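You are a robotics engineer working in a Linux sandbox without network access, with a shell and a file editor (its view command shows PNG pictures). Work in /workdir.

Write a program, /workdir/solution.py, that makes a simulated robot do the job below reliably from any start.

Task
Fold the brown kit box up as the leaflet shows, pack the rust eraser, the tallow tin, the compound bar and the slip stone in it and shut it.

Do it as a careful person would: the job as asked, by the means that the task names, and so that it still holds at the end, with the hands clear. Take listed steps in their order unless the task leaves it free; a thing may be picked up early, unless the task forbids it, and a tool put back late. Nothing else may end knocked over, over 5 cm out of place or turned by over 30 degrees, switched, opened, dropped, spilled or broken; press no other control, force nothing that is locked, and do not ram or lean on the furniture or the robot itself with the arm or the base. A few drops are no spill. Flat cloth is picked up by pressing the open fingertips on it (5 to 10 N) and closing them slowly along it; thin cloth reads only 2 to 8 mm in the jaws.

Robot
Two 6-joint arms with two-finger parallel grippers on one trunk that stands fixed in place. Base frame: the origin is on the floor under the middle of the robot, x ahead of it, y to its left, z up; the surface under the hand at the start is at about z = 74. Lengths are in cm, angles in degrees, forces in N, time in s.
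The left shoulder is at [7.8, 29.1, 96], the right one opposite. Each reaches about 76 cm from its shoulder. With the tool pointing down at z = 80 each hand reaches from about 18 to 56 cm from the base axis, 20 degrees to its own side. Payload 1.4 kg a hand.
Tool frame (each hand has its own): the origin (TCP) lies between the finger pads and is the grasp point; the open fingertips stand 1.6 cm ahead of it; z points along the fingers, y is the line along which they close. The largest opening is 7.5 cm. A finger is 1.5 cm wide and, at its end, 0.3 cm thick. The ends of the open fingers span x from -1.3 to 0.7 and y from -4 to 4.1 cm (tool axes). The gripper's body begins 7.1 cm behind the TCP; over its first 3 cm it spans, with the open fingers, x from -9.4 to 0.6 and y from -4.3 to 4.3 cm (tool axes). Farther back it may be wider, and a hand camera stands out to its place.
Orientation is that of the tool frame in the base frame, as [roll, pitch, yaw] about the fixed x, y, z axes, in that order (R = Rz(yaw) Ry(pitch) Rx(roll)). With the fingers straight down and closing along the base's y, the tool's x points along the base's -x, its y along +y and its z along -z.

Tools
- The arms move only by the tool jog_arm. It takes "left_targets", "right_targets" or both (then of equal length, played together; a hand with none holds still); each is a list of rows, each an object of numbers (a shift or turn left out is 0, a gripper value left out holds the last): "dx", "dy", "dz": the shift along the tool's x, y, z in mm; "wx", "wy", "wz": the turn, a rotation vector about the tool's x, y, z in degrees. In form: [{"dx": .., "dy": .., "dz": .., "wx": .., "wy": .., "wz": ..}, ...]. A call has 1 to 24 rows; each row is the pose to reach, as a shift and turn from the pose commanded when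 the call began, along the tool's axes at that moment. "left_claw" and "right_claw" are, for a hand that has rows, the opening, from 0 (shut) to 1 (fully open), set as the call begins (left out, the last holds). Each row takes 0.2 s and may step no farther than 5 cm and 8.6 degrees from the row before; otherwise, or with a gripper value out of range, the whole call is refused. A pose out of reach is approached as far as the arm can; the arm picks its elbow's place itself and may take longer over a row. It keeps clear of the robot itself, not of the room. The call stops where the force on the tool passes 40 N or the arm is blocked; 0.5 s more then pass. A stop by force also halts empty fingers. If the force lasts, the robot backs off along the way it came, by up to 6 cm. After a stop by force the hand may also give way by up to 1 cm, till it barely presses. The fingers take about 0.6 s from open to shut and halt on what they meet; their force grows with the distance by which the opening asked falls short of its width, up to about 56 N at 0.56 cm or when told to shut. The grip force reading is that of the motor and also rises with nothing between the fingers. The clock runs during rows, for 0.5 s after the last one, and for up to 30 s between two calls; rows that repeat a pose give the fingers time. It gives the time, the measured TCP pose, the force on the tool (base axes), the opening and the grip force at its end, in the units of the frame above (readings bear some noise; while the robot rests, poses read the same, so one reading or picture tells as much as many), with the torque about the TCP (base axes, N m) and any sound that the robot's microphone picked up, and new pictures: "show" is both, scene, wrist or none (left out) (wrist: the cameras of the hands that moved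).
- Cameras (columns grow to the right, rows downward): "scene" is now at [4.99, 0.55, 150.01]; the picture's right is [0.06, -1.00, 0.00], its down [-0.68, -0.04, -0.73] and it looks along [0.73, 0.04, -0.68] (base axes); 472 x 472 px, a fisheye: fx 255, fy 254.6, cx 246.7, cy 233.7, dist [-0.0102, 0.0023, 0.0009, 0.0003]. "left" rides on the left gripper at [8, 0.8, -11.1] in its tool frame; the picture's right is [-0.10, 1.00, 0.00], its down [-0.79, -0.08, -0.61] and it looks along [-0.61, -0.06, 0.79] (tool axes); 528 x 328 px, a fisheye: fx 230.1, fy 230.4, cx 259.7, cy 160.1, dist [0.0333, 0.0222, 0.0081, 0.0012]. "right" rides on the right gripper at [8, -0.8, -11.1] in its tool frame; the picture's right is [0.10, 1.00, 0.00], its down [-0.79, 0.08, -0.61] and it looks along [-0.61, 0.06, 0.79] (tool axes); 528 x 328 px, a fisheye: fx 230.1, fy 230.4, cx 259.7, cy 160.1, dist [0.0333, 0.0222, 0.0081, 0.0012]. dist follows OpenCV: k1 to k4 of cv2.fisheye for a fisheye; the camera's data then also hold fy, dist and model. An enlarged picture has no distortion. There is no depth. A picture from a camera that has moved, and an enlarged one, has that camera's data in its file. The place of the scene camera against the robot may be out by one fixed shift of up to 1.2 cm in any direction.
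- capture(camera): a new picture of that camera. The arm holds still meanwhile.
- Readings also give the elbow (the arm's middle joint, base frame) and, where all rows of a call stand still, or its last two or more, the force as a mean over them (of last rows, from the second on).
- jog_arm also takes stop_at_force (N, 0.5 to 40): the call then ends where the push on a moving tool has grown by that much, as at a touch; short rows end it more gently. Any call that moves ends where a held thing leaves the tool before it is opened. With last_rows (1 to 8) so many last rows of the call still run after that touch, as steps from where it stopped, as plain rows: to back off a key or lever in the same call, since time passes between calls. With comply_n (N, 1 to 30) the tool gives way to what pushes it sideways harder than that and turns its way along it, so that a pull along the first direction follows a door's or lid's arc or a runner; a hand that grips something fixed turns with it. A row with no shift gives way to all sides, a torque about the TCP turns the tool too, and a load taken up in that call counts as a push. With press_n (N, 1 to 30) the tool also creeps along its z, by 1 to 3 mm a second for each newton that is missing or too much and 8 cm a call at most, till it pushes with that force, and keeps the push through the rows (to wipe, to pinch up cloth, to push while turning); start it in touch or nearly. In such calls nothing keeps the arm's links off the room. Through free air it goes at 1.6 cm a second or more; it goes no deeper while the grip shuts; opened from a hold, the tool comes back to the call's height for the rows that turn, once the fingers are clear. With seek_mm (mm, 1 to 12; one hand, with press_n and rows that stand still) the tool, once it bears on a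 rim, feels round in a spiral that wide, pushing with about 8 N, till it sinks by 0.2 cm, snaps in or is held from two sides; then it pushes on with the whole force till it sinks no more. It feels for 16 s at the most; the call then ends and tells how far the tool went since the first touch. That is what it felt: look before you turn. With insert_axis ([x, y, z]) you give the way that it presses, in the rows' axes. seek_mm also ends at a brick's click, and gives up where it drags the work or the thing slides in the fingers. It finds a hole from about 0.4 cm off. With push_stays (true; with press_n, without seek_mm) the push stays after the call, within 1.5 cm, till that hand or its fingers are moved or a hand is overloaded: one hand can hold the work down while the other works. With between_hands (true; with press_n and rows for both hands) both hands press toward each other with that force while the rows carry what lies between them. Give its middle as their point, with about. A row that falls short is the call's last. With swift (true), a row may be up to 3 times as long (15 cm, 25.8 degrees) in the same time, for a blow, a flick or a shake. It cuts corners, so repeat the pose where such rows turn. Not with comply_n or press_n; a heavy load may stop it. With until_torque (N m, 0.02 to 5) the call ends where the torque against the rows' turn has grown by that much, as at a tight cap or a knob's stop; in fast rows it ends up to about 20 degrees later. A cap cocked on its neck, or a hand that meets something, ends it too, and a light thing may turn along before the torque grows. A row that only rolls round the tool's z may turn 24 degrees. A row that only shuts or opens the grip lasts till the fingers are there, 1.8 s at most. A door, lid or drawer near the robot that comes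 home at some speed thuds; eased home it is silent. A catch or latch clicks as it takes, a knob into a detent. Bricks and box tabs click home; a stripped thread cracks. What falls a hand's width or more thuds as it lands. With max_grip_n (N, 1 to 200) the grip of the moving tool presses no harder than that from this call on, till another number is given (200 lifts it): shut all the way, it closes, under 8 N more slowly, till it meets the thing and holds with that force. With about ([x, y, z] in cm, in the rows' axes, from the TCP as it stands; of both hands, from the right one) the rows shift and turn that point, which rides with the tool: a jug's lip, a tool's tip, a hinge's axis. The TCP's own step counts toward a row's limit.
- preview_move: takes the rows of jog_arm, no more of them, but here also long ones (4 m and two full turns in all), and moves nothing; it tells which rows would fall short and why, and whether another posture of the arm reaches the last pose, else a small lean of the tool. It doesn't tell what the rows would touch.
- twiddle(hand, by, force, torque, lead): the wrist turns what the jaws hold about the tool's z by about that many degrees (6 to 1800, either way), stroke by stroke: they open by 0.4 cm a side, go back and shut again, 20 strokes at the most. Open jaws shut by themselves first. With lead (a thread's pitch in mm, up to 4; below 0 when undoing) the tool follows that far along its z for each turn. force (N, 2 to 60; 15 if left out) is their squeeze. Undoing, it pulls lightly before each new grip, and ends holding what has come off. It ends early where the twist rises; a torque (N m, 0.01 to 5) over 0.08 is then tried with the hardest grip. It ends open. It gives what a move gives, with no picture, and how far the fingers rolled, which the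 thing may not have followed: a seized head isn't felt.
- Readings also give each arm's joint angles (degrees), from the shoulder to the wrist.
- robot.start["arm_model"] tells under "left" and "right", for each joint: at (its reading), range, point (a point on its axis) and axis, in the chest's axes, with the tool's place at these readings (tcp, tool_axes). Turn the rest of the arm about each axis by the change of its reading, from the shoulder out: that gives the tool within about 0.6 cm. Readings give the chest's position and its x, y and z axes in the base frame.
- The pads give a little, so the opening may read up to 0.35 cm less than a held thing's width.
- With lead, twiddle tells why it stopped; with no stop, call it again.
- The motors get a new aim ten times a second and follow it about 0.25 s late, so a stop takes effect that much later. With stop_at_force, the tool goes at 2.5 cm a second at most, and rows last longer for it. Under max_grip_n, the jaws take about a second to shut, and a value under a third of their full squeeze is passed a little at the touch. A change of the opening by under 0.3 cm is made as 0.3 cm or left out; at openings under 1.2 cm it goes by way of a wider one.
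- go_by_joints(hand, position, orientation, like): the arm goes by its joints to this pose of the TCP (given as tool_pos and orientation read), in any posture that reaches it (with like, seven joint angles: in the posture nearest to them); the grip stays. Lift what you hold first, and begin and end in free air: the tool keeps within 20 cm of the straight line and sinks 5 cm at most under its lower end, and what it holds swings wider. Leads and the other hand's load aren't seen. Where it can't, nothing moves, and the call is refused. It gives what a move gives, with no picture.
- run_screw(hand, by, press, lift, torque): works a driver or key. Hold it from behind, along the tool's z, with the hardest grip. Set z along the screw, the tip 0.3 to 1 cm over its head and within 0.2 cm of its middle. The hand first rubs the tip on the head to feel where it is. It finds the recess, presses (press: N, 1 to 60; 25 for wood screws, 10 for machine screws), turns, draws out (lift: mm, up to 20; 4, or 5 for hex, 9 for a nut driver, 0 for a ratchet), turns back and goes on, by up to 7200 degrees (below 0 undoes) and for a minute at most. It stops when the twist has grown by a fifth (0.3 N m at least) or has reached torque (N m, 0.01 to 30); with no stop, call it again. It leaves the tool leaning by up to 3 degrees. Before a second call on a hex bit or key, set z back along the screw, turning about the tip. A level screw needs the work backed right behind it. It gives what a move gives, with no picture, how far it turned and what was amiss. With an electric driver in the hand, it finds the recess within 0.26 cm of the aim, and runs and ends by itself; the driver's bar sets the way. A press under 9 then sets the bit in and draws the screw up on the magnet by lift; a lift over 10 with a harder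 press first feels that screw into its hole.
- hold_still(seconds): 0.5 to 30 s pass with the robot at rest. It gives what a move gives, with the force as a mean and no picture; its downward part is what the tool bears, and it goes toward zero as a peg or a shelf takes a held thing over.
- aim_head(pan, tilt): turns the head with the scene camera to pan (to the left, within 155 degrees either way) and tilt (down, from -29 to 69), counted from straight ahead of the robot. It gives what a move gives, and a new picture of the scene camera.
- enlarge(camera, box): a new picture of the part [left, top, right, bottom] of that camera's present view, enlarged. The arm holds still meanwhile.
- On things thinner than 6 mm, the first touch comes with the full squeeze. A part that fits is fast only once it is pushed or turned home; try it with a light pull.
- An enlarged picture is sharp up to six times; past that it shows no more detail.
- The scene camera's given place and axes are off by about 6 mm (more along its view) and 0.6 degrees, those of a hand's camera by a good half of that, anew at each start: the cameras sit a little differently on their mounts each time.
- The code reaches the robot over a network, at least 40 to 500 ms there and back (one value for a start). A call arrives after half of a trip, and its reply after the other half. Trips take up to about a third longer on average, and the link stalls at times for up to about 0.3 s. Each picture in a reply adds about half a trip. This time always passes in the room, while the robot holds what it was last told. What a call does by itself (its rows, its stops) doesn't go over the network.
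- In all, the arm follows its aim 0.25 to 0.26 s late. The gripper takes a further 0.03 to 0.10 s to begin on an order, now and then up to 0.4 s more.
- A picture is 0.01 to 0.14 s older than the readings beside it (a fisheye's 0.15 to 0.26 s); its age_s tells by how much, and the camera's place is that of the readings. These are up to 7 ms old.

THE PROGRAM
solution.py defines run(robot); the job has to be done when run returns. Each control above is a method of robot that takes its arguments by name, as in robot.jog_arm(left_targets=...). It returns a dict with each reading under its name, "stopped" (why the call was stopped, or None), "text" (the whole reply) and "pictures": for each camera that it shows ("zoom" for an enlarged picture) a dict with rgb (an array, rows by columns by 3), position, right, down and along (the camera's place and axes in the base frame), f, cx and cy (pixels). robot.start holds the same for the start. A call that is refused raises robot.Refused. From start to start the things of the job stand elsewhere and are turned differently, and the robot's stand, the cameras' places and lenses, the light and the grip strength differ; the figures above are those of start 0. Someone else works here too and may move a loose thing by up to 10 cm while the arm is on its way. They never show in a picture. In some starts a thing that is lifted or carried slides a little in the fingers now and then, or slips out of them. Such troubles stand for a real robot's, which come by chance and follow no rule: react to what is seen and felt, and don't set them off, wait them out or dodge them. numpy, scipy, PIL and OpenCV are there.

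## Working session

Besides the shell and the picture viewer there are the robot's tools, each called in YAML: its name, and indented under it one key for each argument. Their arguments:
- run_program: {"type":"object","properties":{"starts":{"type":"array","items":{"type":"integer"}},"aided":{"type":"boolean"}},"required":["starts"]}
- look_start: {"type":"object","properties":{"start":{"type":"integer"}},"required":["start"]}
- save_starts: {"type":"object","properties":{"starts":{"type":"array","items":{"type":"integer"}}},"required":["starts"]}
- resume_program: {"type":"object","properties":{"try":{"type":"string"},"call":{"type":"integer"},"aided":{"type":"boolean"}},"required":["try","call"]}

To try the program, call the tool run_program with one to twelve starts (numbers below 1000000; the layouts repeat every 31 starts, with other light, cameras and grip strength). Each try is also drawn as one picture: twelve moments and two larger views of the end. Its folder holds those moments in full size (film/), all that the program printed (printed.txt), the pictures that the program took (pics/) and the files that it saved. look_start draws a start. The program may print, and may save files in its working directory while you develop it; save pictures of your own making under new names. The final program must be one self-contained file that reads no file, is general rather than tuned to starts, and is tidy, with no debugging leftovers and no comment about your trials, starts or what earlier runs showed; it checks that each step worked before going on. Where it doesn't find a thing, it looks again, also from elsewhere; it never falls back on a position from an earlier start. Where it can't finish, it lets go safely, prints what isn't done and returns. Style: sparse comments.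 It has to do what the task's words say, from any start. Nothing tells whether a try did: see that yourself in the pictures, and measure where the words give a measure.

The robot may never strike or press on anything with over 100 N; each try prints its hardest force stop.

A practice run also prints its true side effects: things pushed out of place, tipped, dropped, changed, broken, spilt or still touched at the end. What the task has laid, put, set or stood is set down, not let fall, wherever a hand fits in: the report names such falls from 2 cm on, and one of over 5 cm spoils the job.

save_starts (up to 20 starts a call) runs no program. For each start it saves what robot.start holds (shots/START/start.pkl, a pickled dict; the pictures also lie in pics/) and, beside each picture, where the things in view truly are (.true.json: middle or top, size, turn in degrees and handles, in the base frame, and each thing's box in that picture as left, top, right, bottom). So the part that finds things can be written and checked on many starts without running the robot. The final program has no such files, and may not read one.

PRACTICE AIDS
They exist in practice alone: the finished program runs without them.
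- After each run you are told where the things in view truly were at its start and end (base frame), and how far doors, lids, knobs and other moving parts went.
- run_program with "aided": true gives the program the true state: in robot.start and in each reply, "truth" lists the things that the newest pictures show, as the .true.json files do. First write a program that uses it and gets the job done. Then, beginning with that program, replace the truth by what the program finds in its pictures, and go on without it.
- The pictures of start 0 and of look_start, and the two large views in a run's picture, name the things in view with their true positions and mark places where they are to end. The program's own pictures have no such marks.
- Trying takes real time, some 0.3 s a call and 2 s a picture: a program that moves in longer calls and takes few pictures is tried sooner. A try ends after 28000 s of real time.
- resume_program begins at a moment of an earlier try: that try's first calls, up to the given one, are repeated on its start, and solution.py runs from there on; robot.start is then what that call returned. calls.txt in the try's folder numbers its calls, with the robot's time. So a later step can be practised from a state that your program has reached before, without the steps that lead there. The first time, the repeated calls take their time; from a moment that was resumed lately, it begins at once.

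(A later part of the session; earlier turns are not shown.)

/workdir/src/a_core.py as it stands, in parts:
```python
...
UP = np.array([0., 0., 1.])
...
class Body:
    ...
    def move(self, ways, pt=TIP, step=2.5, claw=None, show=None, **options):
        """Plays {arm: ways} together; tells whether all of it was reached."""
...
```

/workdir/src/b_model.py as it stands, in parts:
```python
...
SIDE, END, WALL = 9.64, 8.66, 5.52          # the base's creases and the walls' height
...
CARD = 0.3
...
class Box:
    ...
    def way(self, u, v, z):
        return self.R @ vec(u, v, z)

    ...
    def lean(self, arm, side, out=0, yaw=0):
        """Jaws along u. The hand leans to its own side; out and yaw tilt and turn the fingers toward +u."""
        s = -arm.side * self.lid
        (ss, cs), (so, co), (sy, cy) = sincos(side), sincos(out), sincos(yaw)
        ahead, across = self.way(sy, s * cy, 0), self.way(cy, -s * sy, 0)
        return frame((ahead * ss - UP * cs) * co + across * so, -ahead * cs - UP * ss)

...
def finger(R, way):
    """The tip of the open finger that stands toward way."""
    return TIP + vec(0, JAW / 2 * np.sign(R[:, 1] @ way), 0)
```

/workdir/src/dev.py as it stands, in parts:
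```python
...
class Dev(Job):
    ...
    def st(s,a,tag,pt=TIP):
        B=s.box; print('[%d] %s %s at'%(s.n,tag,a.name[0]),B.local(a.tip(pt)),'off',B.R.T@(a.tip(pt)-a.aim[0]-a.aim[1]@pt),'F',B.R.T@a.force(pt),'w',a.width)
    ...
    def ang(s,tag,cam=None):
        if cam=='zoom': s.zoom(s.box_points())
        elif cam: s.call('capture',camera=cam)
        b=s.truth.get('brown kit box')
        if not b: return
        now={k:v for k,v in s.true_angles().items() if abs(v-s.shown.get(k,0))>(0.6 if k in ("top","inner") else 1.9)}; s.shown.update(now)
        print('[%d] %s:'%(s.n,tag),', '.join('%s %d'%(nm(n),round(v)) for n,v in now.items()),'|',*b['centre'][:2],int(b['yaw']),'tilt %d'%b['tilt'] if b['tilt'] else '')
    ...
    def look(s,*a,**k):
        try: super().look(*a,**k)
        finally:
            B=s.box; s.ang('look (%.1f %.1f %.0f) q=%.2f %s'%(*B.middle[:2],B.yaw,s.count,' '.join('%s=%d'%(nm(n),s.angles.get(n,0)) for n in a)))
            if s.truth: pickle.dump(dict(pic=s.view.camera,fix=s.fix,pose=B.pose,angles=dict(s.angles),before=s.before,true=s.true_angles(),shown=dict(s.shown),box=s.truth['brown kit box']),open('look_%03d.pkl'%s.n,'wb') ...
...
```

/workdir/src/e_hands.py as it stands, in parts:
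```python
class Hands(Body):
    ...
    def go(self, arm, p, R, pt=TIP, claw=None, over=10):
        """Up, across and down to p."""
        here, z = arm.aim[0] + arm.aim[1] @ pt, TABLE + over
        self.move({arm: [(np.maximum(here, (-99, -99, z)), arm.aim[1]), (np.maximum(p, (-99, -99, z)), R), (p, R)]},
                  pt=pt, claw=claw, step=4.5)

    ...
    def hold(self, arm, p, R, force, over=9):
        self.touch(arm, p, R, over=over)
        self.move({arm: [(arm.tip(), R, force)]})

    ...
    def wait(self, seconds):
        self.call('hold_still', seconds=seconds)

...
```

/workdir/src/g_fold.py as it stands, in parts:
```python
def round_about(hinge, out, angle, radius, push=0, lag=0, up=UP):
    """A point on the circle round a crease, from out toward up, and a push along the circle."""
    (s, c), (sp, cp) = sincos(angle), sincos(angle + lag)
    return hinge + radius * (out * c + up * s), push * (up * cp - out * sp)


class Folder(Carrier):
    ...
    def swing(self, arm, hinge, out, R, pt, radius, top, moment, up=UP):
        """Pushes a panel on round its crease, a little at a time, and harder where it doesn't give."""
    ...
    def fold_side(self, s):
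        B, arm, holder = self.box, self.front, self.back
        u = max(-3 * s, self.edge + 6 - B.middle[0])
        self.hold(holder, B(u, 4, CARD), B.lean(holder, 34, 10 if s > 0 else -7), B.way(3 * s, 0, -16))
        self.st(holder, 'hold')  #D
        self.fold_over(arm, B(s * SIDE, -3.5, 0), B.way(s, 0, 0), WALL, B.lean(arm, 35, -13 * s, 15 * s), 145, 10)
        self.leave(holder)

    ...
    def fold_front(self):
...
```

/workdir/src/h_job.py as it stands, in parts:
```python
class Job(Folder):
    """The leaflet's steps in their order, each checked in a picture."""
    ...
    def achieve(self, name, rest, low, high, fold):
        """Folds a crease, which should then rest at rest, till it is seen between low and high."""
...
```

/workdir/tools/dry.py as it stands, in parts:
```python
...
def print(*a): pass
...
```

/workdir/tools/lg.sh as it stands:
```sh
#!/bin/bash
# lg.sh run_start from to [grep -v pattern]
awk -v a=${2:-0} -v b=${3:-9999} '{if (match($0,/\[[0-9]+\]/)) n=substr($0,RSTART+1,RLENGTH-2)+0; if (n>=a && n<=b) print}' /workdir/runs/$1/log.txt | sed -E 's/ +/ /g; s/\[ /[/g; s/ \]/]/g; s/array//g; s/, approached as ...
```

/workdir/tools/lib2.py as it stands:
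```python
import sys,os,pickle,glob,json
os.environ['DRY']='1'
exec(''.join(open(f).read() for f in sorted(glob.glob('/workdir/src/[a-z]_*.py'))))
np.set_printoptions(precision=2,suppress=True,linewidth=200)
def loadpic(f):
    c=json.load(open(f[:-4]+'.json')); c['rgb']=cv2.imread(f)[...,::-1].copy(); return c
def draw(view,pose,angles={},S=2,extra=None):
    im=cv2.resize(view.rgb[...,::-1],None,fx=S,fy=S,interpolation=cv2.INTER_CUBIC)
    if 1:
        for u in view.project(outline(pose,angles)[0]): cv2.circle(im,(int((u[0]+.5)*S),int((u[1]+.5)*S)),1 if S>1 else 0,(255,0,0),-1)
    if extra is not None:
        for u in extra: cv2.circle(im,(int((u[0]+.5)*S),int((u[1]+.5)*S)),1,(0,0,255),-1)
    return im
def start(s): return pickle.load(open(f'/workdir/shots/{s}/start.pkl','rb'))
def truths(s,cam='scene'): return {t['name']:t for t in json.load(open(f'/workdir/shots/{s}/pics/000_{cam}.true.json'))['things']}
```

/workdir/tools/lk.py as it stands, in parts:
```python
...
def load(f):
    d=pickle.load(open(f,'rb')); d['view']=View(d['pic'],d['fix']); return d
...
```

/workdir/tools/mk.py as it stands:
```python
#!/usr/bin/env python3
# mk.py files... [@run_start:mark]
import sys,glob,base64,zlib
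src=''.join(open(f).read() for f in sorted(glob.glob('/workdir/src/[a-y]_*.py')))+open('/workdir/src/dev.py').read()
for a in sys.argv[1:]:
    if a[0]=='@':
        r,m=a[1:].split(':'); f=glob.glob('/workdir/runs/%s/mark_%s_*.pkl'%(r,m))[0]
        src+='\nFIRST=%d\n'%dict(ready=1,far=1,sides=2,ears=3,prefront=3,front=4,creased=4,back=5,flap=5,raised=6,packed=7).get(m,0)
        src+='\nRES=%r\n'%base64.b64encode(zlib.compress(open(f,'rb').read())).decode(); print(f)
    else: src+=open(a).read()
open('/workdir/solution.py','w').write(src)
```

```bash
cd /workdir && tools/lg.sh $(ls runs | tail -1) 0
```

```text
[202] look (42.2 -6.7 -1) q=0.97 front=48: top 34, inner 71, front 52 | 41.9 -6.5 -1 
{('side', 1): np.float64(85.0), ('side', -1): np.float64(82.5), ('ear', -1, -1): np.float64(94.5), ('ear', 1, -1): np.float64(90.5), ('ear', 1, 1): np
[205] hold l at [-0.4 3.4 0.6] off [-0.1 0 -0.2] F [-0.3 -2.7 -15.3] w 0.0
[208] regain: front 73 | 41.9 -6.5 -1 
[208] regain r at [0 -9.4 3.3] off [0 -0.1 0.3] F [-0.4 3.7 -2] w 7.49
[210] regain: | 41.9 -6.5 -1 
[210] regain r at [-0 -9.4 3.1] off [-0 -0.1 0.1] F [-0.4 2.8 -1.8] w 5.8
[212] regain: top 34, inner 72, front 82, ear+- 98 | 41.9 -6.5 -1 
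[212] regain r at [-0 -9 3.1] off [-0 0.3 0.1] F [-0.6 1.4 -4.3] w 4.64
[214] regain: inner 91, top 41, front 88, ear-- 89, ear+- 89, side+ 85 | 41.9 -6.5 -1 
[214] regain r at [-0.1 -8.7 2.8] off [-0.1 0.6 -0.2] F [-0.6 0.8 -5.1] w 3.64
[216] regain: inner 104, top 44, side- 86 | 41.9 -6.5 -1 
[216] regain r at [-0 -8.7 3] off [-0 0.6 -0] F [-0.2 0.9 -5.3] w 2.7
 [217] stopped in row 5 (right hand): the held thing left the tool; the commanded pose is now the
[219] shut: inner 122, top 58, front 90, side+ 88 | 41.9 -6.5 -1 
[219] shut r at [-0 -8.1 2.9] off [-0.1 -0.4 -0.1] F [-0.2 0.6 -2.7] w 0.79
[221] pinched: inner 120, top 60, side- 88 | 41.9 -6.5 -1 
[221] pinch r at [-0.1 -8.4 2.5] off [-0 -0.3 -0.4] F [-0.2 0.1 -25.2] w 0.83
[223] pinched: inner 119, top 60 | 41.9 -6.5 -1 
[223] pinch r at [-0.1 -8.5 2.4] off [-0 -0 -0.1] F [0.1 0 -25.2] w 0.86
[225] pinched: | 41.9 -6.5 -1 
[225] pinch r at [-0 -8.4 2.2] off [0.1 0.1 -0.2] F [0.1 -0 -20.9] w 0.86
[227] pinched: | 42.0 -6.5 -1 
[227] pinch r at [0 -8.4 1.9] off [0 -0 -0.3] F [-0.3 -0.1 -14.7] w 0.9
[229] pinched: | 42.0 -6.5 -1 
[229] pinch r at [-0 -8.5 1.7] off [-0 -0 -0.2] F [-0.2 -0.1 -26.3] w 0.86
[231] pinched: | 42.0 -6.5 -1 
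[231] pinch r at [-0 -8.5 1.7] off [-0 -0 -0] F [-0.1 -0 -25.8] w 0.86
[233] pinched: | 42.0 -6.5 -1 
[233] pinch r at [-0 -8.4 1.7] off [0 0 -0] F [-0.1 -0.1 -22] w 0.86
[235] pinched: | 42.0 -6.5 -1 
[235] pinch r at [0 -8.4 1.4] off [0 0 -0.2] F [-0.3 -0.1 -15.1] w 0.9
[240] released: side- 84, side+ 83, inner 72, top 34, front 52 | 42.0 -6.6 -1 
[243] look (42.2 -6.8 -1) q=0.97 front=48: | 42.0 -6.6 -1 
[246] hold l at [-0.2 3.3 0.6] off [-0.2 -0 -0.2] F [-0.1 -2.8 -15] w 0.0
[249] regain: front 73 | 42.0 -6.6 -1 
[249] regain r at [-0.1 -9.3 3] off [-0.1 -0 -0] F [-0.2 2.6 -0.5] w 7.49
[251] regain: | 42.0 -6.6 -1 
[251] regain r at [-0.1 -9.3 2.7] off [-0.1 0 -0.3] F [0.1 1.8 -0] w 5.8
[253] regain: inner 73, front 85, ear+- 99 | 42.0 -6.6 -1 
[253] regain r at [-0.1 -8.8 2.8] off [-0.1 0.5 -0.2] F [-0.4 0.6 -2.8] w 4.61
[255] regain: inner 94, top 43, front 88, ear+- 89, side+ 85 | 42.0 -6.6 -1 
[255] regain r at [-0.1 -8.7 2.4] off [-0.1 0.6 -0.6] F [-0.4 0.4 -2.8] w 3.64
 [256] stopped in row 3 (right hand): the held thing left the tool; the commanded pose is now the
[257] regain: inner 104, side- 86 | 42.0 -6.6 -1 
[257] regain r at [-0 -8.7 2.9] off [-0 -0 0] F [-0 -0 -0] w 2.88
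 [258] stopped in row 4 (right hand): the held thing left the tool; the commanded pose is now the
[260] shut: inner 122, front 90, top 58, side+ 88, side- 88 | 42.0 -6.3 -1 
[260] shut r at [-0 -8 2.3] off [0 -0.2 -0.2] F [-0.3 0.3 -2.5] w 0.79
[262] pinched: inner 120, top 60 | 42.0 -6.3 -1 
[262] pinch r at [-0.1 -8.1 1.9] off [-0 -0.2 -0.4] F [-0.2 -0 -25.1] w 0.83
[264] pinched: inner 119, top 61 | 42.0 -6.3 -1 
[264] pinch r at [-0.1 -8.2 1.8] off [-0 -0.1 -0] F [0 0 -25.6] w 0.86
[266] pinched: | 42.0 -6.3 -1 
[266] pinch r at [0 -8.1 1.4] off [0.1 0 -0.5] F [-0.2 -0.2 -19.8] w 0.86
[268] pinched: | 42.0 -6.4 -1 
[268] pinch r at [0.1 -8.2 0.9] off [0 -0 -0.5] F [-0.3 -0.1 -13.9] w 0.9
[270] pinched: | 42.0 -6.4 -1 
[270] pinch r at [0 -8.2 0.7] off [-0 -0 -0.2] F [-0.1 -0.1 -25.9] w 0.86
[272] pinched: top 61 | 42.0 -6.4 -1 
[272] pinch r at [0 -8.2 0.6] off [-0 0 -0] F [0 0 -25.8] w 0.86
[274] pinched: inner 118 | 42.0 -6.4 -1 
[274] pinch r at [0.1 -8.2 0.6] off [0 0 -0] F [0 0.1 -21.8] w 0.86
[276] pinched: | 42.1 -6.3 -1 
[276] pinch r at [0.1 -8.1 0.3] off [0 0.1 -0.3] F [-0.1 -0.1 -14.5] w 0.9
[281] released: inner 72, side- 84, side+ 83, top 34, front 52 | 42.0 -7.2 -1 
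[284] look (42.3 -7.4 -1) q=0.97 front=47: | 42.0 -7.2 -1 
[287] hold l at [-0.2 3.2 0.6] off [-0.2 -0 -0.2] F [-0 -2.7 -15.1] w 0.0
[290] regain: front 77 | 42.0 -7.2 -1 
[290] regain r at [0 -9.2 3] off [0 0.1 0] F [-0.1 2 -0.1] w 7.49
[292] regain: | 42.0 -7.2 -1 
[292] regain r at [-0 -9.2 2.8] off [-0 0.1 -0.2] F [0.1 1.7 -0.2] w 5.8
[294] regain: inner 73, front 85, ear+- 98 | 42.0 -7.2 -1 
[294] regain r at [0 -8.8 2.8] off [0 0.5 -0.2] F [-0.3 0.5 -2.6] w 4.61
[296] regain: inner 94, top 41, front 88, ear+- 89 | 42.0 -7.2 -1 
[296] regain r at [-0 -8.7 2.5] off [-0 0.6 -0.5] F [-0.5 0.6 -3.2] w 3.64
 [297] stopped in row 3 (right hand): the held thing left the tool; the commanded pose is now the
[298] regain: inner 104, top 42, side+ 86, side- 86 | 42.0 -7.3 -1 
[298] regain r at [-0 -8.8 3.1] off [-0 0 0] F [0 0 0] w 2.84
 [299] stopped in row 4 (right hand): the held thing left the tool; the commanded pose is now the
[301] shut: inner 122, front 90, top 58, side+ 88, side- 88 | 42.1 -7.0 -1 
[301] shut r at [0.1 -8 2.5] off [-0 -0.2 -0.1] F [-0.2 0.4 -2.7] w 0.79
[303] pinched: inner 120, top 60 | 42.1 -7.0 -1 
[303] pinch r at [0.1 -8.2 2.1] off [0 -0.2 -0.4] F [-0.2 0.1 -25.2] w 0.83
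[305] pinched: inner 119, top 61 | 42.1 -7.0 -1 
[305] pinch r at [0.1 -8.3 2] off [-0 -0 -0] F [-0.1 0 -25.9] w 0.86
[307] pinched: | 42.1 -7.0 -1 
[307] pinch r at [0.1 -8.2 1.9] off [0 0 -0.2] F [-0 -0 -21.1] w 0.86
[309] pinched: | 42.1 -7.0 -1 
[309] pinch r at [0.2 -8.2 1.5] off [0 0 -0.3] F [-0.3 -0.1 -14.6] w 0.9
[311] pinched: | 42.1 -7.0 -1 
[311] pinch r at [0.2 -8.3 1.3] off [-0 -0 -0.2] F [-0.1 -0.1 -26] w 0.86
[313] pinched: | 42.1 -7.0 -1 
[313] pinch r at [0.2 -8.3 1.3] off [-0 0 -0] F [0 0 -25.9] w 0.86
[315] pinched: | 42.1 -7.0 -1 
[315] pinch r at [0.2 -8.3 1.3] off [0 0 -0] F [-0.1 -0 -21.8] w 0.86
[317] pinched: | 42.1 -7.0 -1 
[317] pinch r at [0.2 -8.3 0.8] off [0 -0 -0.5] F [-0.2 -0.1 -13.8] w 0.9
[322] released: side- 84, side+ 83, inner 73, top 34, front 52 | 42.1 -7.9 -1 
[325] look (42.3 -8.2 -1) q=0.98 front=48: | 42.1 -7.9 -1 
[328] hold l at [-0.3 3.3 0.6] off [-0.2 -0 -0.3] F [-0 -2.7 -14.9] w 0.0
[331] regain: front 75 | 42.1 -7.9 -1 
[331] regain r at [0 -9.3 3] off [0 0 0] F [-0.1 2.3 -0.3] w 7.49
[333] regain: | 42.1 -7.9 -1 
[333] regain r at [0 -9.2 2.9] off [0 0.1 -0.1] F [0.2 2 -0.4] w 5.8
[335] regain: top 30, inner 83, front 80, ear-- 93, ear+- 98, side+ 87 | 42.1 -7.9 -1 
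[335] regain r at [-0 -9 2.8] off [-0 0.3 -0.2] F [-0.5 0.8 -2.7] w 4.68
 [336] stopped in row 3 (right hand): the held thing left the tool; the commanded pose is now the
[337] regain: inner 95, top 43, front 86, ear-- 89, ear+- 89, side- 88 | 42.1 -7.9 -1 
[337] regain r at [-0.1 -8.8 2.5] off [0 -0 0] F [0 0 0] w 3.49
[339] regain: inner 105, front 89, top 48 | 42.1 -7.9 -1 
[339] regain r at [-0.1 -8.7 2.6] off [-0.1 0.6 -0.4] F [0.1 1.3 -2.9] w 2.63
[342] shut: inner 121, front 90, top 58 | 42.1 -7.9 -1 
[342] shut r at [0 -8.1 1.7] off [-0.1 -0.4 -0.1] F [-0.2 0.5 -2.7] w 0.83
[344] pinched: inner 120, top 60 | 42.1 -7.9 -1 
[344] pinch r at [-0 -8.4 1.3] off [-0.1 -0.2 -0.4] F [-0.2 0 -25.2] w 0.86
[346] pinched: | 42.1 -7.9 -1 
[346] pinch r at [0 -8.4 1.3] off [0 -0.1 0] F [0.1 0.1 -25.7] w 0.86
[348] pinched: | 42.1 -7.9 -1 
[348] pinch r at [0.1 -8.4 1.4] off [0.1 0 0.1] F [0.2 0.1 -21.9] w 0.86
[350] pinched: | 42.1 -7.9 -1 
[350] pinch r at [0.1 -8.4 1.5] off [-0 0 0.1] F [-0 0 -16.6] w 0.86
[352] pinched: | 42.1 -7.9 -1 
[352] pinch r at [0.1 -8.4 1.4] off [-0 -0 -0.2] F [-0 -0 -26.2] w 0.86
[354] pinched: | 42.1 -7.9 -1 
[354] pinch r at [0.1 -8.4 1.4] off [0 -0 -0] F [0 -0 -25.9] w 0.86
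[356] pinched: | 42.1 -7.9 -1 
[356] pinch r at [0.1 -8.4 1.4] off [0 0 0] F [0 -0 -22] w 0.86
[358] pinched: | 42.1 -7.9 -1 
[358] pinch r at [0.1 -8.4 1.5] off [0 -0 0.1] F [0 0.1 -16.5] w 0.86
[363] released: side- 84, side+ 83, inner 73, top 34, front 52 | 42.1 -7.9 -1 
[366] look (42.3 -8.2 -1) q=0.98 front=50: | 42.1 -7.9 -1 
[369] hold l at [-0.2 3.3 0.5] off [-0.2 -0 -0.3] F [-0 -2.8 -14.7] w 0.0
[372] regain: front 75 | 42.1 -7.9 -1 
[372] regain r at [-0.1 -9.2 3.1] off [-0.1 0.1 0.1] F [0.3 2.2 -0.5] w 7.49
[374] regain: front 73 | 42.1 -7.9 -1 
[374] regain r at [-0.1 -9.2 2.8] off [-0.1 0.1 -0.2] F [-0 1.5 -0.3] w 5.8
[376] regain: front 84, ear+- 100 | 42.1 -7.9 -1 
[376] regain r at [-0.1 -8.8 2.9] off [-0.1 0.5 -0.1] F [-0.2 0.4 -2.8] w 4.61
[378] regain: inner 94, top 41, front 88, ear+- 89 | 42.1 -7.9 -1 
[378] regain r at [-0.1 -8.6 2.5] off [-0.1 0.7 -0.5] F [-0.3 0.3 -3.2] w 3.64
 [379] stopped in row 3 (right hand): the held thing left the tool; the commanded pose is now the
[380] regain: inner 104, side+ 86 | 42.1 -8.0 -1 
[380] regain r at [-0.1 -8.6 3.2] off [0 -0 0] F [-0 -0 -0] w 2.81
 [381] stopped in row 4 (right hand): the held thing left the tool; the commanded pose is now the
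[383] shut: inner 121, front 90, top 58, side+ 88, side- 88 | 42.1 -7.8 -1 
[383] shut r at [0 -8 2.6] off [0 -0.2 -0.1] F [-0.3 0.4 -2.7] w 0.83
[385] pinched: inner 120, top 59 | 42.1 -7.8 -1 
[385] pinch r at [0 -8.2 2.2] off [0 -0.2 -0.4] F [-0.1 0 -25.1] w 0.83
[387] pinched: | 42.1 -7.8 -1 
[387] pinch r at [0.1 -8.2 2.2] off [0 -0 -0] F [0.1 0.1 -25.6] w 0.83
[389] pinched: | 42.1 -7.8 -1 
[389] pinch r at [0.1 -8.2 2.3] off [0 0 0.1] F [0.1 0.1 -22.1] w 0.83
[391] pinched: | 42.1 -7.8 -1 
[391] pinch r at [0.1 -8.2 2.4] off [0 -0 0.1] F [0.1 0.2 -16.2] w 0.83
[393] pinched: | 42.1 -7.8 -1 
[393] pinch r at [0 -8.2 2.2] off [-0.1 -0 -0.2] F [-0 -0.1 -26.2] w 0.83
[395] pinched: | 42.2 -7.8 -1 
[395] pinch r at [0 -8.2 2.2] off [-0 0 -0] F [0.1 0 -25.7] w 0.83
[397] pinched: top 60 | 42.2 -7.8 -1 
[397] pinch r at [0.1 -8.2 2.3] off [0.1 0 0.1] F [0.1 0 -22.2] w 0.83
[399] pinched: inner 120 | 42.2 -7.8 -1 
[399] pinch r at [0.1 -8.2 2.4] off [-0 0 0.1] F [-0.1 0 -16.4] w 0.83
[404] released: side- 84, side+ 83, inner 73, top 34, front 52 | 42.1 -8.1 -1 
[407] look (42.4 -8.4 -1) q=0.98 front=49: | 42.1 -8.1 -1 
[410] hold l at [-0.3 3.3 0.6] off [-0.2 0 -0.2] F [-0.1 -2.8 -15.2] w 0.0
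[413] regain: front 75 | 42.1 -8.1 -1 
[413] regain r at [-0 -9.2 3] off [-0 0.1 0] F [0 2.2 -0.4] w 7.49
[415] regain: | 42.1 -8.1 -1 
[415] regain r at [-0.1 -9.3 2.7] off [-0.1 0 -0.3] F [-0 1.7 0.1] w 5.8
[417] regain: front 85, ear+- 100, side+ 85 | 42.1 -8.1 -1 
[417] regain r at [-0.1 -8.7 2.8] off [-0.1 0.6 -0.2] F [-0.3 0.1 -2.2] w 4.64
[419] regain: inner 94, front 88, top 43, ear+- 89 | 42.1 -8.1 -1 
[419] regain r at [-0.1 -8.6 2.3] off [-0.1 0.7 -0.7] F [-0.5 0.2 -2.4] w 3.64
 [420] stopped in row 3 (right hand): the held thing left the tool; the commanded pose is now the
[421] regain: inner 106, top 44, side- 86 | 42.1 -8.1 -1 
[421] regain r at [-0 -8.7 2.9] off [0 0 0] F [-0 -0 -0] w 2.66
 [422] stopped in row 4 (right hand): the held thing left the tool; the commanded pose is now the
[424] shut: inner 122, front 90, top 57, side+ 88 | 42.1 -7.9 -1 
[424] shut r at [-0 -8 2.6] off [-0 -0.3 -0.1] F [-0.2 0.5 -2.7] w 0.79
[426] pinched: inner 120, top 60 | 42.1 -7.9 -1 
[426] pinch r at [-0.1 -8.2 2.2] off [-0 -0.2 -0.4] F [-0.1 0.1 -25] w 0.83
[428] pinched: inner 119, top 61, side- 88 | 42.1 -7.9 -1 
[428] pinch r at [-0 -8.2 2.1] off [0 -0 -0] F [0.1 0.1 -25.5] w 0.86
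[430] pinched: | 42.1 -7.9 -1 
[430] pinch r at [-0 -8.2 2.1] off [0 0 -0] F [0.1 0 -21.7] w 0.86
[432] pinched: | 42.1 -7.9 -1 
[432] pinch r at [0 -8.2 1.9] off [0 0 -0.2] F [-0.1 -0 -15] w 0.9
[434] pinched: | 42.1 -7.9 -1 
[434] pinch r at [-0 -8.1 1.8] off [-0 0 -0.2] F [0 -0.1 -26] w 0.86
[436] pinched: | 42.1 -7.9 -1 
[436] pinch r at [0 -8.2 1.8] off [0 -0 0] F [0 0.1 -25.9] w 0.86
[438] pinched: | 42.1 -7.9 -1 
[438] pinch r at [0 -8.2 1.7] off [0 -0 -0] F [-0 0 -21.9] w 0.86
[440] pinched: | 42.2 -7.9 -1 
[440] pinch r at [0 -8.2 1.6] off [0 0 -0.1] F [0 -0 -15.5] w 0.9
[445] released: side- 84, side+ 83, inner 73, top 34, front 52 | 42.1 -8.3 -1 
[448] look (42.3 -8.5 -1) q=0.98 front=48: | 42.1 -8.3 -1 
```

```bash
cd /workdir && cat > ex/f5.py <<'EOF'

def run(robot):
    j=Job(robot)
    j.heard=''
    j.fold_front()
    j.look('front', guesses=[dict(zip(('front', 'top', 'inner'), a)) for a in ((90, 83, 97), (50, 45, 55), (30, 25, 25), (25, 0, 0))])
EOF
python3 tools/mk.py ex/f5.py @058_start5:prefront
```

```text
/workdir/runs/058_start5/mark_prefront_345.pkl
```

resume_program:
  try: "058_start5"
  call: 345
  aided: true

```text
start 5: the program ran to its end; ended at 813 s after 49 calls; force stops 2, the hardest at 40 N; side effects: none; picture: runs/065_start5/film.png
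truly, at the start (base frame, cm): brown kit box middle [52.1, 3.3, 74.1], turned 23.0 degrees; rust eraser middle [73.7, 44.6, 75.0], turned 52.0 degrees; brown kit box inside top [52.0, 3.5, 74.3], turned 23.0 degrees; tallow tin middle [54.4, -45.9, 75.0], turned 108.0 degrees; compound bar middle [44.1, 33.0, 75.3], turned 144.0 degrees; slip stone middle [68.3, -43.2, 74.9], turned 129.0 degrees; brown kit box left lid wing middle [32.8, 19.8, 74.1], turned to 0.0 degrees (shut 90.0, open 0.0); brown kit box left back ear middle [36.3, 8.8, 74.1], turned to 0.0 degrees (shut 90.0, open 0.0); brown kit box lid middle [43.3, 23.9, 74.1], turned to -0.0 degrees (shut 90.0, open 0.0); brown kit box back wall middle [47.6, 13.9, 74.1], turned to 0.0 degrees (shut 90.0, open 0.0); brown kit box left side middle [40.7, -1.5, 74.1], turned to 0.0 degrees (shut 90.0, open 0.0); brown kit box lid flap middle [39.2, 33.5, 74.1], turned to 0.0 degrees (shut 90.0, open 0.0); brown kit box right lid wing middle [53.6, 28.7, 74.1], turned to 0.0 degrees (shut 90.0, open 0.0); brown kit box right back ear middle [59.1, 18.6, 74.1], turned to 0.0 degrees (shut 90.0, open 0.0); brown kit box left front ear middle [45.1, -11.9, 74.1], turned to 0.0 degrees (shut 90.0, open 0.0); brown kit box right side middle [63.5, 8.2, 74.1], turned to -0.0 degrees (shut 90.0, open 0.0)
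truly, at the end (base frame, cm): brown kit box middle [48.0, -6.8, 74.1], turned 0.0 degrees; rust eraser middle [73.6, 44.7, 75.0], turned 51.0 degrees; brown kit box inside top [48.0, -6.6, 74.3], turned 0.0 degrees; tallow tin middle [54.4, -45.9, 75.0], turned 108.0 degrees; compound bar middle [42.0, 47.4, 75.0], turned -153.0 degrees; slip stone middle [59.8, -40.3, 74.9], turned 129.0 degrees; brown kit box inner wall middle [48.1, -17.4, 81.5], turned to 9.4 degrees (shut 90.0, open 0.0); brown kit box wall top middle [48.1, -18.7, 78.8], turned to 55.5 degrees (shut 90.0, open 0.0); brown kit box left front ear middle [40.9, -15.2, 77.3], turned to 88.4 degrees (shut 90.0, open 0.0); brown kit box lid flap middle [47.9, 26.0, 74.2], turned to 0.3 degrees (shut 90.0, open 0.0); brown kit box left lid wing middle [36.6, 15.9, 74.2], turned to 1.0 degrees (shut 90.0, open 0.0); brown kit box front wall middle [48.1, -17.1, 76.3], turned to 51.9 degrees (shut 90.0, open 0.0); brown kit box lid middle [47.9, 15.6, 74.2], turned to -0.1 degrees (shut 90.0, open 0.0); brown kit box left side middle [37.9, -6.8, 76.9], turned to 80.6 degrees (shut 90.0, open 0.0); brown kit box right front ear middle [55.2, -15.2, 77.3], turned to 87.9 degrees (shut 90.0, open 0.0); brown kit box left back ear middle [40.8, 1.6, 77.3], turned to 89.6 degrees (shut 90.0, open 0.0)
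truly, parts that move: brown kit box left lid wing turns from 90 (shut) to 0 (open) degrees: 0 at the start, 0 to 1.4 on the way, 1 at the end; brown kit box left back ear turns from 90 (shut) to 0 (open) degrees: 0 at the start, -1.3 to 164.7 on the way, 89.6 at the end; brown kit box lid turns from 90 (shut) to 0 (open) degrees: -0 at the start, -0.1 to 0.1 on the way, -0.1 at the end; brown kit box back wall turns from 90 (shut) to 0 (open) degrees: 0 at the start, -2.4 to 10.5 on the way, 0.1 at the end; brown kit box left side turns from 90 (shut) to 0 (open) degrees: 0 at the start, -2.4 to 135 on the way, 80.6 at the end; brown kit box lid flap turns from 90 (shut) to 0 (open) degrees: 0 at the start, 0 to 0.4 on the way, 0.3 at the end; brown kit box right lid wing turns from 90 (shut) to 0 (open) degrees: 0 at the start, 0 to 4.1 on the way, 1 at the end; brown kit box right back ear turns from 90 (shut) to 0 (open) degrees: 0 at the start, -3.5 to 165.8 on the way, 90.2 at the end
```

```bash
cd /workdir && tools/lg.sh $(ls runs | tail -1) 0 | grep -v ' r at' | cut -c1-80 | head -30; python3 tools/mk.py ex/f5.py @058_start20:prefront
```

```text
[348] hold l at [-0.4 3 0.5] off [-0.2 -0.1 -0.3] F [-0.5 -2.4 -14.9] w 0.0
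[355] up: top 3, inner 3, front 90 | 48.0 -6.7 0 
[361] rolled: top 65, inner 14, ear-- 108, ear+- 107 | 48.0 -6.7 0 
[363] rolled: top 66, inner 15, front 92, ear-- 113, ear+- 112, side- 83, side+ 
[365] rolled: inner 16 | 48.0 -6.7 0 
[367] rolled: top 74, inner 22, side- 89, side+ 88 | 48.0 -6.7 0 
[370] shut: top 68, inner 11, front 87, ear-- 97, ear+- 95, side- 84, side+ 84 |
[372] pinched: top 77, side- 86, side+ 86 | 48.0 -6.7 0 
[374] pinched: top 88, side- 89, side+ 89 | 48.0 -6.7 0 
[376] pinched: top 89 | 48.0 -6.7 0 
[378] pinched: | 48.0 -6.7 0 
[380] pinched: top 95, ear+- 91, side- 91 | 48.0 -6.7 0 
[382] pinched: ear-- 93 | 48.0 -6.7 0 
[384] pinched: | 48.0 -6.7 0 
[386] pinched: | 48.0 -6.7 0 
[391] released: side- 81, side+ 82, inner 9, ear-- 88, front 52, ear+- 88, top 5
[394] look (48.0 -6.2 -0) q=0.98 front=54: | 48.0 -6.8 0 
/workdir/runs/058_start20/mark_prefront_199.pkl
```

resume_program:
  try: "058_start20"
  call: 199
  aided: true

```text
start 20: the program ran to its end; ended at 515 s after 45 calls; force stops 0; side effects: none; picture: runs/066_start20/film.png
truly, at the start (base frame, cm): brown kit box middle [44.7, -13.9, 74.2], turned -157.0 degrees; rust eraser middle [31.1, 32.8, 75.0], turned -101.0 degrees; brown kit box inside top [44.8, -14.0, 74.3], turned -157.0 degrees; tallow tin middle [30.4, -51.0, 75.0], turned 41.0 degrees; compound bar middle [49.1, 29.2, 75.0], turned -21.0 degrees; slip stone middle [28.7, -32.1, 74.9], turned 17.0 degrees; brown kit box right back ear middle [37.8, -29.2, 74.2], turned to -0.0 degrees (shut 90.0, open 0.0); brown kit box inner wall middle [37.7, 2.2, 74.2], turned to 0.0 degrees (shut 90.0, open 0.0); brown kit box wall top middle [38.9, -0.6, 74.2], turned to -0.0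 degrees (shut 90.0, open 0.0); brown kit box right side middle [33.3, -18.8, 74.2], turned to -0.0 degrees (shut 90.0, open 0.0); brown kit box right lid wing middle [43.3, -39.2, 74.2], turned to -0.0 degrees (shut 90.0, open 0.0); brown kit box back wall middle [49.3, -24.4, 74.2], turned to -0.1 degrees (shut 90.0, open 0.0); brown kit box front wall middle [40.2, -3.4, 74.2], turned to 0.0 degrees (shut 90.0, open 0.0); brown kit box right front ear middle [28.9, -8.5, 74.2], turned to 0.0 degrees (shut 90.0, open 0.0); brown kit box lid middle [53.6, -34.4, 74.2], turned to 0.1 degrees (shut 90.0, open 0.0); brown kit box left front ear middle [51.6, 1.4, 74.2], turned to 0.0 degrees (shut 90.0, open 0.0)
truly, at the end (base frame, cm): brown kit box middle [43.2, 5.3, 74.1], turned 179.0 degrees; rust eraser middle [31.1, 32.8, 75.0], turned -101.0 degrees; brown kit box inside top [43.2, 5.2, 74.3], turned 179.0 degrees; tallow tin middle [30.4, -51.0, 75.0], turned 41.0 degrees; compound bar middle [49.6, 30.7, 75.0], turned 8.0 degrees; slip stone middle [29.3, -41.2, 74.9], turned -26.0 degrees; brown kit box lid flap middle [42.9, -27.4, 74.2], turned to 0.3 degrees (shut 90.0, open 0.0); brown kit box right lid wing middle [31.6, -17.2, 74.4], turned to 6.4 degrees (shut 90.0, open 0.0); brown kit box wall top middle [43.2, 13.7, 79.7], turned to 79.8 degrees (shut 90.0, open 0.0); brown kit box front wall middle [43.2, 14.0, 76.9], turned to 89.6 degrees (shut 90.0, open 0.0); brown kit box inner wall middle [43.2, 13.3, 77.1], turned to 99.3 degrees (shut 90.0, open 0.0); brown kit box lid middle [43.0, -17.0, 74.2], turned to -0.2 degrees (shut 90.0, open 0.0); post cap middle [41.9, 60.0, 74.8], turned -90.0 degrees; brown kit box right side middle [33.5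, 5.4, 76.9], turned to 88.8 degrees (shut 90.0, open 0.0); post cap middle [47.1, 60.0, 74.8], turned -90.0 degrees; brown kit box left lid wing middle [54.3, -17.4, 74.2], turned to 1.0 degrees (shut 90.0, open 0.0)
truly, parts that move: brown kit box right back ear turns from 90 (shut) to 0 (open) degrees: -0 at the start, -18.5 to 166.8 on the way, 91.1 at the end; brown kit box inner wall turns from 90 (shut) to 0 (open) degrees: 0 at the start, 0 to 110.3 on the way, 99.3 at the end; brown kit box wall top turns from 90 (shut) to 0 (open) degrees: -0 at the start, -0 to 97 on the way, 79.8 at the end; brown kit box right side turns from 90 (shut) to 0 (open) degrees: -0 at the start, -0 to 142.9 on the way, 88.8 at the end; brown kit box right lid wing turns from 90 (shut) to 0 (open) degrees: -0 at the start, -0 to 6.6 on the way, 6.4 at the end; brown kit box back wall turns from 90 (shut) to 0 (open) degrees: -0.1 at the start, -2.3 to 10.9 on the way, 0.1 at the end; brown kit box front wall turns from 90 (shut) to 0 (open) degrees: 0 at the start, -0.1 to 91.9 on the way, 89.6 at the end; brown kit box right front ear turns from 90 (shut) to 0 (open) degrees: 0 at the start, -18.5 to 167.6 on the way, 89.6 at the end
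```

```bash
cd /workdir && tools/lg.sh $(ls runs | tail -1) 0 | grep -v ' [rl] at' | cut -c1-80 | head -30
```

```text
[209] up: top 4, inner 3, front 90 | 43.1 5.3 179 
[215] rolled: top 92, front 83, inner 14, ear-- 89, ear+- 95, side+ 91, side- 90
[217] rolled: inner 16 | 43.1 5.3 179 
[219] rolled: top 90, inner 19 | 43.1 5.3 179 
[221] rolled: top 84, inner 36 | 43.1 5.3 179 
[224] shut: inner 71, top 91, front 89, ear+- 90 | 43.2 5.3 179 
[226] shut: inner 74, top 90 | 43.2 5.3 179 
[228] shut: inner 76, top 88 | 43.2 5.3 179 
[231] shut: inner 110, top 70, side+ 88 | 43.2 5.3 179 
[233] pinched: top 70 | 43.2 5.3 179 
[235] pinched: inner 105, top 75 | 43.2 5.3 179 
 SOUND 236 click, click
[237] pinched: inner 100, top 80 | 43.2 5.3 179 
[241] released: inner 99 | 43.2 5.3 179 
[244] look (43.2 5.9 -1) q=0.98 front=88: | 43.2 5.3 179 
```

```bash
cd /workdir && tools/lg.sh 065_start5 355 376 | grep  ' [rl] at' | cut -c1-90 | head -30; echo;  tools/lg.sh 066_start20 209 231 | grep  ' [rl] at' | cut -c1-90
```

```text
[355] up r at [-0.2 -8.2 8.7] off [-0.2 0.5 -0.1] F [0 1.9 0.4] w 7.46
[361] rolled r at [-0.1 -5.3 6.3] off [-0.1 1.2 0.5] F [0.4 -2.9 -10.4] w 7.5
[363] rolled r at [-0.1 -5 6] off [-0.1 1.4 1] F [0.6 -1.7 -12.1] w 7.5
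[365] rolled r at [-0.1 -4.9 5.9] off [-0.1 1.2 1.8] F [1 -1.4 -15] w 7.5
[367] rolled r at [-0.1 -5.1 5.2] off [-0.1 1.1 2.1] F [0.7 -2.9 -15.6] w 7.5
[370] shut r at [0 -8 6.1] off [0.1 -0.4 0.9] F [0.2 0.6 -6.3] w 0.0
[372] pinch r at [0 -8 5.6] off [-0 -0.1 -0.5] F [-0.2 -0.1 -25.5] w 0.0
[374] pinch r at [0 -8 5.5] off [0 -0 -0.2] F [0.1 -0 -25.2] w 0.0
[376] pinch r at [0 -8 5.5] off [0 0 0] F [0.1 -0 -22] w 0.0

[209] up l at [-0.1 -8.2 9] off [-0.1 0.4 0.2] F [-0.7 2.1 -0.1] w 7.46
[215] rolled l at [-0.2 -6.2 5.4] off [-0.2 0.3 -0.4] F [-0.5 -2.2 -8.5] w 7.5
[217] rolled l at [-0.3 -6 5.3] off [-0.3 0.3 0.3] F [-0.3 -0.4 -11.8] w 7.5
[219] rolled l at [-0.3 -6 5.2] off [-0.3 0.1 1.1] F [0.1 -0.1 -14.5] w 7.5
[221] rolled l at [-0.3 -6.2 4.7] off [-0.3 -0.1 1.7] F [-0 -1.2 -16.2] w 7.5
[224] shut l at [-0.3 -8.1 2.9] off [-0 -0.2 -0] F [-0.7 -0.3 -3.9] w 1.79
[226] shut l at [-0.3 -8.1 2.9] off [0 -0 -0] F [-0.5 -0.4 -3.7] w 1.75
[228] shut l at [-0.3 -8.2 2.9] off [-0 -0 0] F [-0.5 -0.4 -3.7] w 1.72
[231] shut l at [-0.2 -8.5 1.8] off [-0.1 -0.6 0.1] F [-0.6 0.6 -4.2] w 0.85
```

```bash
cd /workdir && sed -i 's/15 \* s), 145, 10)/15 * s), 160, 8)/' src/g_fold.py && cat > ex/c2.py <<'EOF'

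def run(robot):
    j=Job(robot)
    j.achieve(('side', -1), 90, 78, 110, j.near_side)
    B=j.box; s=1
    arm,holder=j.front,j.back
    j.hold(holder, B(-3, 4, CARD), B.lean(holder, 34, 10), B.way(3 * s, 0, -16))
    R=B.lean(arm, 35, -13 * s, 15 * s); out=B.way(s,0,0); hinge=B(s*SIDE,-3.5,0.5); pt=finger(R,out); radius=0.72*WALL
    for top,secs in ((156,8),(160,8),(164,8)):
        j.go(arm,round_about(hinge,out,60,radius)[0],R,pt,claw=1)
        j.swing(arm,hinge,out,R,pt,radius,top,17)
        j.ang('over',arm.name); j.st(arm,'over',pt)
        j.wait(secs)
        j.ang('held',arm.name)
        rows = [round_about(hinge, out, a, radius, 1.5) for a in (top - 5, (top + 85) / 2, 90)]
        j.move({arm: [(p, R, force) for p, force in rows] + [(hinge + 2.5 * out + z * UP, R) for z in (5, 10)]}, pt=pt, step=1.5)
        j.ang('free',arm.name)
EOF
python3 tools/mk.py ex/c2.py @058_start1:far
```

```text
/workdir/runs/058_start1/mark_far_82.pkl
```

resume_program:
  try: "058_start1"
  call: 82
  aided: true

```text
start 1: the program ran to its end; ended at 391 s after 100 calls; force stops 0; side effects: care box is still touched; picture: runs/067_start1/film.png
truly, at the start (base frame, cm): brown kit box middle [43.0, -5.8, 74.1], turned 5.0 degrees; rust eraser middle [28.8, 29.8, 75.0], turned -16.0 degrees; brown kit box inside top [43.0, -5.7, 74.3], turned 5.0 degrees; tallow tin middle [32.6, -39.8, 75.0], turned 162.0 degrees; compound bar middle [45.7, 39.8, 75.0], turned -84.0 degrees; slip stone middle [56.1, -33.9, 74.9], turned 162.0 degrees; brown kit box left front ear middle [31.7, -18.2, 74.1], turned to -0.0 degrees (shut 90.0, open 0.0); brown kit box left side middle [30.7, -7.0, 74.1], turned to 0.0 degrees (shut 90.0, open 0.0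); brown kit box left back ear middle [29.6, 4.2, 74.1], turned to 0.0 degrees (shut 90.0, open 0.0); brown kit box left lid wing middle [29.6, 15.7, 74.1], turned to 0.0 degrees (shut 90.0, open 0.0); brown kit box front wall middle [44.1, -17.2, 74.1], turned to -0.0 degrees (shut 90.0, open 0.0); brown kit box wall top middle [44.4, -20.3, 74.1], turned to -0.0 degrees (shut 90.0, open 0.0); brown kit box inner wall middle [44.7, -23.3, 74.1], turned to -0.0 degrees (shut 90.0, open 0.0); brown kit box back wall middle [41.9, 5.5, 74.1], turned to -0.0 degrees (shut 90.0, open 0.0); brown kit box lid middle [40.9, 16.4, 74.1], turned to 0.0 degrees (shut 90.0, open 0.0); brown kit box lid flap middle [39.9, 26.8, 74.1], turned to 0.0 degrees (shut 90.0, open 0.0)
truly, at the end (base frame, cm): brown kit box middle [41.7, -6.2, 74.1], turned 4.0 degrees; rust eraser middle [32.6, 38.7, 75.0], turned 18.0 degrees; brown kit box inside top [41.7, -6.0, 74.3], turned 4.0 degrees; tallow tin middle [32.6, -39.8, 75.0], turned 162.0 degrees; compound bar middle [45.7, 39.8, 75.0], turned -84.0 degrees; slip stone middle [56.1, -33.9, 74.9], turned 162.0 degrees; brown kit box back wall middle [40.8, 5.2, 74.1], turned to 0.1 degrees (shut 90.0, open 0.0); brown kit box left side middle [32.3, -6.9, 76.9], turned to 94.7 degrees (shut 90.0, open 0.0); brown kit box left back ear middle [29.6, 3.5, 77.0], turned to -39.9 degrees (shut 90.0, open 0.0); brown kit box right side middle [51.0, -5.5, 76.9], turned to 95.8 degrees (shut 90.0, open 0.0); brown kit box right front ear middle [53.8, -15.8, 77.1], turned to -43.0 degrees (shut 90.0, open 0.0); brown kit box right back ear middle [52.2, 5.1, 77.1], turned to -42.9 degrees (shut 90.0, open 0.0); brown kit box front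 wall middle [42.6, -17.6, 74.2], turned to 0.1 degrees (shut 90.0, open 0.0); brown kit box lid middle [40.0, 16.1, 74.2], turned to -0.1 degrees (shut 90.0, open 0.0); brown kit box wall top middle [42.8, -20.7, 74.2], turned to 0.1 degrees (shut 90.0, open 0.0); brown kit box left front ear middle [31.2, -17.6, 77.0], turned to -39.9 degrees (shut 90.0, open 0.0)
truly, parts that move: brown kit box left front ear turns from 90 (shut) to 0 (open) degrees: -0 at the start, -71.6 to 0.2 on the way, -39.9 at the end; brown kit box left side turns from 90 (shut) to 0 (open) degrees: 0 at the start, 0 to 158.9 on the way, 94.7 at the end; brown kit box left back ear turns from 90 (shut) to 0 (open) degrees: 0 at the start, -71.5 to 0.2 on the way, -39.9 at the end; brown kit box left lid wing turns from 90 (shut) to 0 (open) degrees: 0 at the start, 0 to 4 on the way, 3.9 at the end; brown kit box front wall turns from 90 (shut) to 0 (open) degrees: -0 at the start, -0 to 0.4 on the way, 0.1 at the end; brown kit box wall top turns from 90 (shut) to 0 (open) degrees: -0 at the start, -0 to 0.1 on the way, 0.1 at the end; brown kit box inner wall turns from 90 (shut) to 0 (open) degrees: -0 at the start, -0 to -0 on the way, -0 at the end; brown kit box back wall turns from 90 (shut) to 0 (open) degrees: -0 at the start, -0 to 2.2 on the way, 0.1 at the end
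```

```bash
cd /workdir && tools/lg.sh $(ls runs | tail -1) 0 | cut -c1-100 | head -40
```

```text
[85] hold l at [-11.6 2.8 0.5] off [-0.1 0.4 -0.3] F [-0.4 0.1 -14.4] w 0.0
[87] clamp r at [9.8 -2.3 2.2] off [0.2 -0.3 0.7] F [0.1 1.2 -2.8] w 0.22
[89] tilt: side+ 86, side- 36, back 2, ear++ -1 | 39.6 -6.2 3 tilt 38
[89] top r at [4.5 -2.4 13.9] off [0.2 -0.1 0.2] F [-1.2 0.3 1.5] w 0.22
[96] look (42.0 -6.5 4) q=0.99 side-=10: wing- 4, side- 13, back 0 | 41.6 -6.3 4 
[99] hold l at [2.5 4.8 0.5] off [-0.3 0.2 -0.3] F [-3.1 0.1 -14.5] w 0.0
[101] down r at [-16.4 -3.7 0.6] off [-0 -0.2 0.1] F [0.1 2.6 -7.6] w 7.49
[102] in r at [-14.9 -3.9 0.6] off [-0 -0.4 0] F [3.9 2.4 -5.9] w 7.49
[104] lift: side- 55, side+ 82 | 41.7 -6.2 5 
[104] 60 r at [-12.6 -3.9 4.1] off [-0.4 -0.4 -0] F [5.8 1.8 -0.1] w 7.49
[120] over: side- 157, ear-- -63, ear-+ -63 | 41.7 -6.2 5 
[120] over r at [-5.9 -3.8 2.4] off [-0.1 -0.3 0.5] F [5.4 2.4 -17] w 7.49
[125] look (42.0 -6.4 5) q=0.94 side-=92: ear-- -40, side- 95 | 41.7 -6.2 5 
[142] over: side+ 147, ear+- -28, ear-+ -40, ear++ -28 | 41.7 -6.2 5 
[142] over r at [6 -4 2.4] off [-0 -0.5 0.3] F [-4.9 1.5 -15.6] w 7.49
[144] held: side+ 150, ear+- -42, ear++ -42 | 41.7 -6.2 5 
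[146] free: side+ 90, ear+- -20, ear++ -20 | 41.7 -6.2 5 
[160] over: side+ 152, ear+- -47, ear++ -47 | 41.7 -6.2 5 
[160] over r at [6.3 -3.8 2] off [0.4 -0.3 0.1] F [-5 0.6 -14.9] w 7.49
[162] held: side+ 158, ear+- -68, ear++ -68 | 41.7 -6.2 4 
[164] free: side+ 94, ear+- -36, ear++ -36 | 41.7 -6.2 4 
[178] over: ear+- -75, side+ 160, ear++ -75 | 41.7 -6.2 4 
[178] over r at [5.4 -4 2] off [-0.4 -0.5 0.4] F [-1.2 1.9 -14.9] w 7.49
[180] held: | 41.7 -6.2 4 
[182] free: side+ 96, ear+- -43, ear++ -43 | 41.7 -6.2 4 
```

```bash
cd /workdir && python3 - <<'EOF'
import json,glob
for s in (23,25,9,15,17,26):
    seen={}
    for f in glob.glob('shots/%d/pics/*.true.json'%s):
        d=json.load(open(f))
        for t in (d if isinstance(d,list) else d.get('things',d.get('truth',[]))):
            seen[t['name']]=t
    print(s,[(n,t.get('centre'),t.get('size'),t.get('yaw')) for n,t in seen.items() if 'leaf' in n or 'easel' in n or 'stand' in n])
print(list(seen))
EOF
ls runs/058_start23/film | head -3; cat tools/dry.py | head -40
```

```text
23 []
25 []
9 []
15 []
17 []
26 []
['brown kit box', 'rust eraser', 'brown kit box inside', 'tallow tin', 'compound bar', 'slip stone', 'brown kit box wall top', 'brown kit box inner wall', 'brown kit box front wall', 'brown kit box right front ear', 'brown kit box left front ear', 'brown kit box right side', 'brown kit box left side', 'brown kit box back wall', 'brown kit box right back ear', 'post cap']
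00_0s.png
01_41s.png
02_88s.png
#!/usr/bin/env python3
# kinematic dry run: dry.py x y lid 'python statements on b'
import sys
exec(open('/workdir/tools/lib2.py').read())
exec(open('/workdir/src/dev.py').read())
for f in os.environ.get('EX','').split(): exec(open(f).read())
S=start(1)
def spheres(a,q,w):
    p,R,P,X=a.true.fk(q); L=[]
    n=np.cross(X[2],P[3]-P[2]); n/=np.linalg.norm(n); n*=np.sign(n[2]) if abs(n[2])>.2 else np.sign(n[0])
    for t in np.linspace(0,1,6): L.append((*(P[2]+(P[3]-P[2])*t+n*5*(1-t)),4,0))
    for t in np.linspace(0,1,5): L.append((*(P[1]+(P[2]-P[1])*t),4.5,0))
    L+=[(*(P[4]-X[4]*1),4,1),(*(P[4]-X[4]*3),3.8,1),(*P[3],4.5,1)]
    T=[(-4.4,0,z,3.2,2) for z in(-10,-13,-16)]+[(x,y,-8,1.6,3) for x in(-8.4,-5.8,-3.2,-.6) for y in(-3,0,3)]+[(x,0,-12,1.5,4) for x in(1,4)]+[(8.4,y,-12,2.2,4) for y in(-1,1)]
    for s in(-1,1): T+=[(-.3,s*(w/2+.1),1.4,.2,5),(-1,s*(w/2+.3),0,1,5),(-4,s*(w/2+.8),-3,1.3,5),(-.8,s*(w/2+.8),-3.5,1.3,5),(-7.5,s*(w/2+1),-5.8,1.3,5)]
    L+=[(*(p+R@np.array(t[:3])),t[3],t[4]) for t in T]
    return np.array(L)
NM=['arm','wrist','roll','body','cam','finger']; TH=float(os.environ.get('TH',2))
class Dry(Dev):
    def st(s,*a,**k): pass
    ang=mark=wait=wl=st
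    def look(s,*a,**k): s.park(); return s.box
    def call(s,*a,**k): return {}
    def move(s,ways,pt=TIP,step=2.5,claw=None,**k):
        rows={a:a.path(w,pt[a] if isinstance(pt,dict) else pt,step) for a,w in ways.items()}; n=max(map(len,rows.values()))
        worst=(99,);lim=(99,);deck=(99,);low=(99,)
        for a in s.arms:
            if not hasattr(a,'qc'): a.qc=a.q
            if claw is not None and a in rows: a.width=7.5*claw
        for i in range(n):
            for a,path in rows.items():
                a.command,a.aim=path[min(i,len(path)-1)]; a.q,e,e2=a.true.ik(*a.aim[:2],a.q,TIP,4); e+=e2/10; a.qc,ec,_=a.true.ik(*a.command,a.q); a.p,a.R=a.aim[:2]
                for q,ee in((a.q,e),(a.qc,ec)):
                    m=np.minimum(q-a.true.limits[:,0],a.true.limits[:,1]-q); m[2]-=15
                    lim=min(lim,(round(m.min()-10*ee),a.name[0],'j%d'%m.argmin(),i))
            for which in('q','qc'):
                A_,B_=[spheres(a,getattr(a,which),a.width) for a in s.arms]
                d=np.linalg.norm(A_[:,None,:3]-B_[None,:,:3],axis=2)-A_[:,None,3]-B_[None,:,3]; i0,i1=np.unravel_index(d.argmin(),d.shape)
                worst=min(worst,(round(d.min(),1),which,NM[int(A_[i0,4])],NM[int(B_[i1,4])],i))
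                for T in(A_,B_):
```

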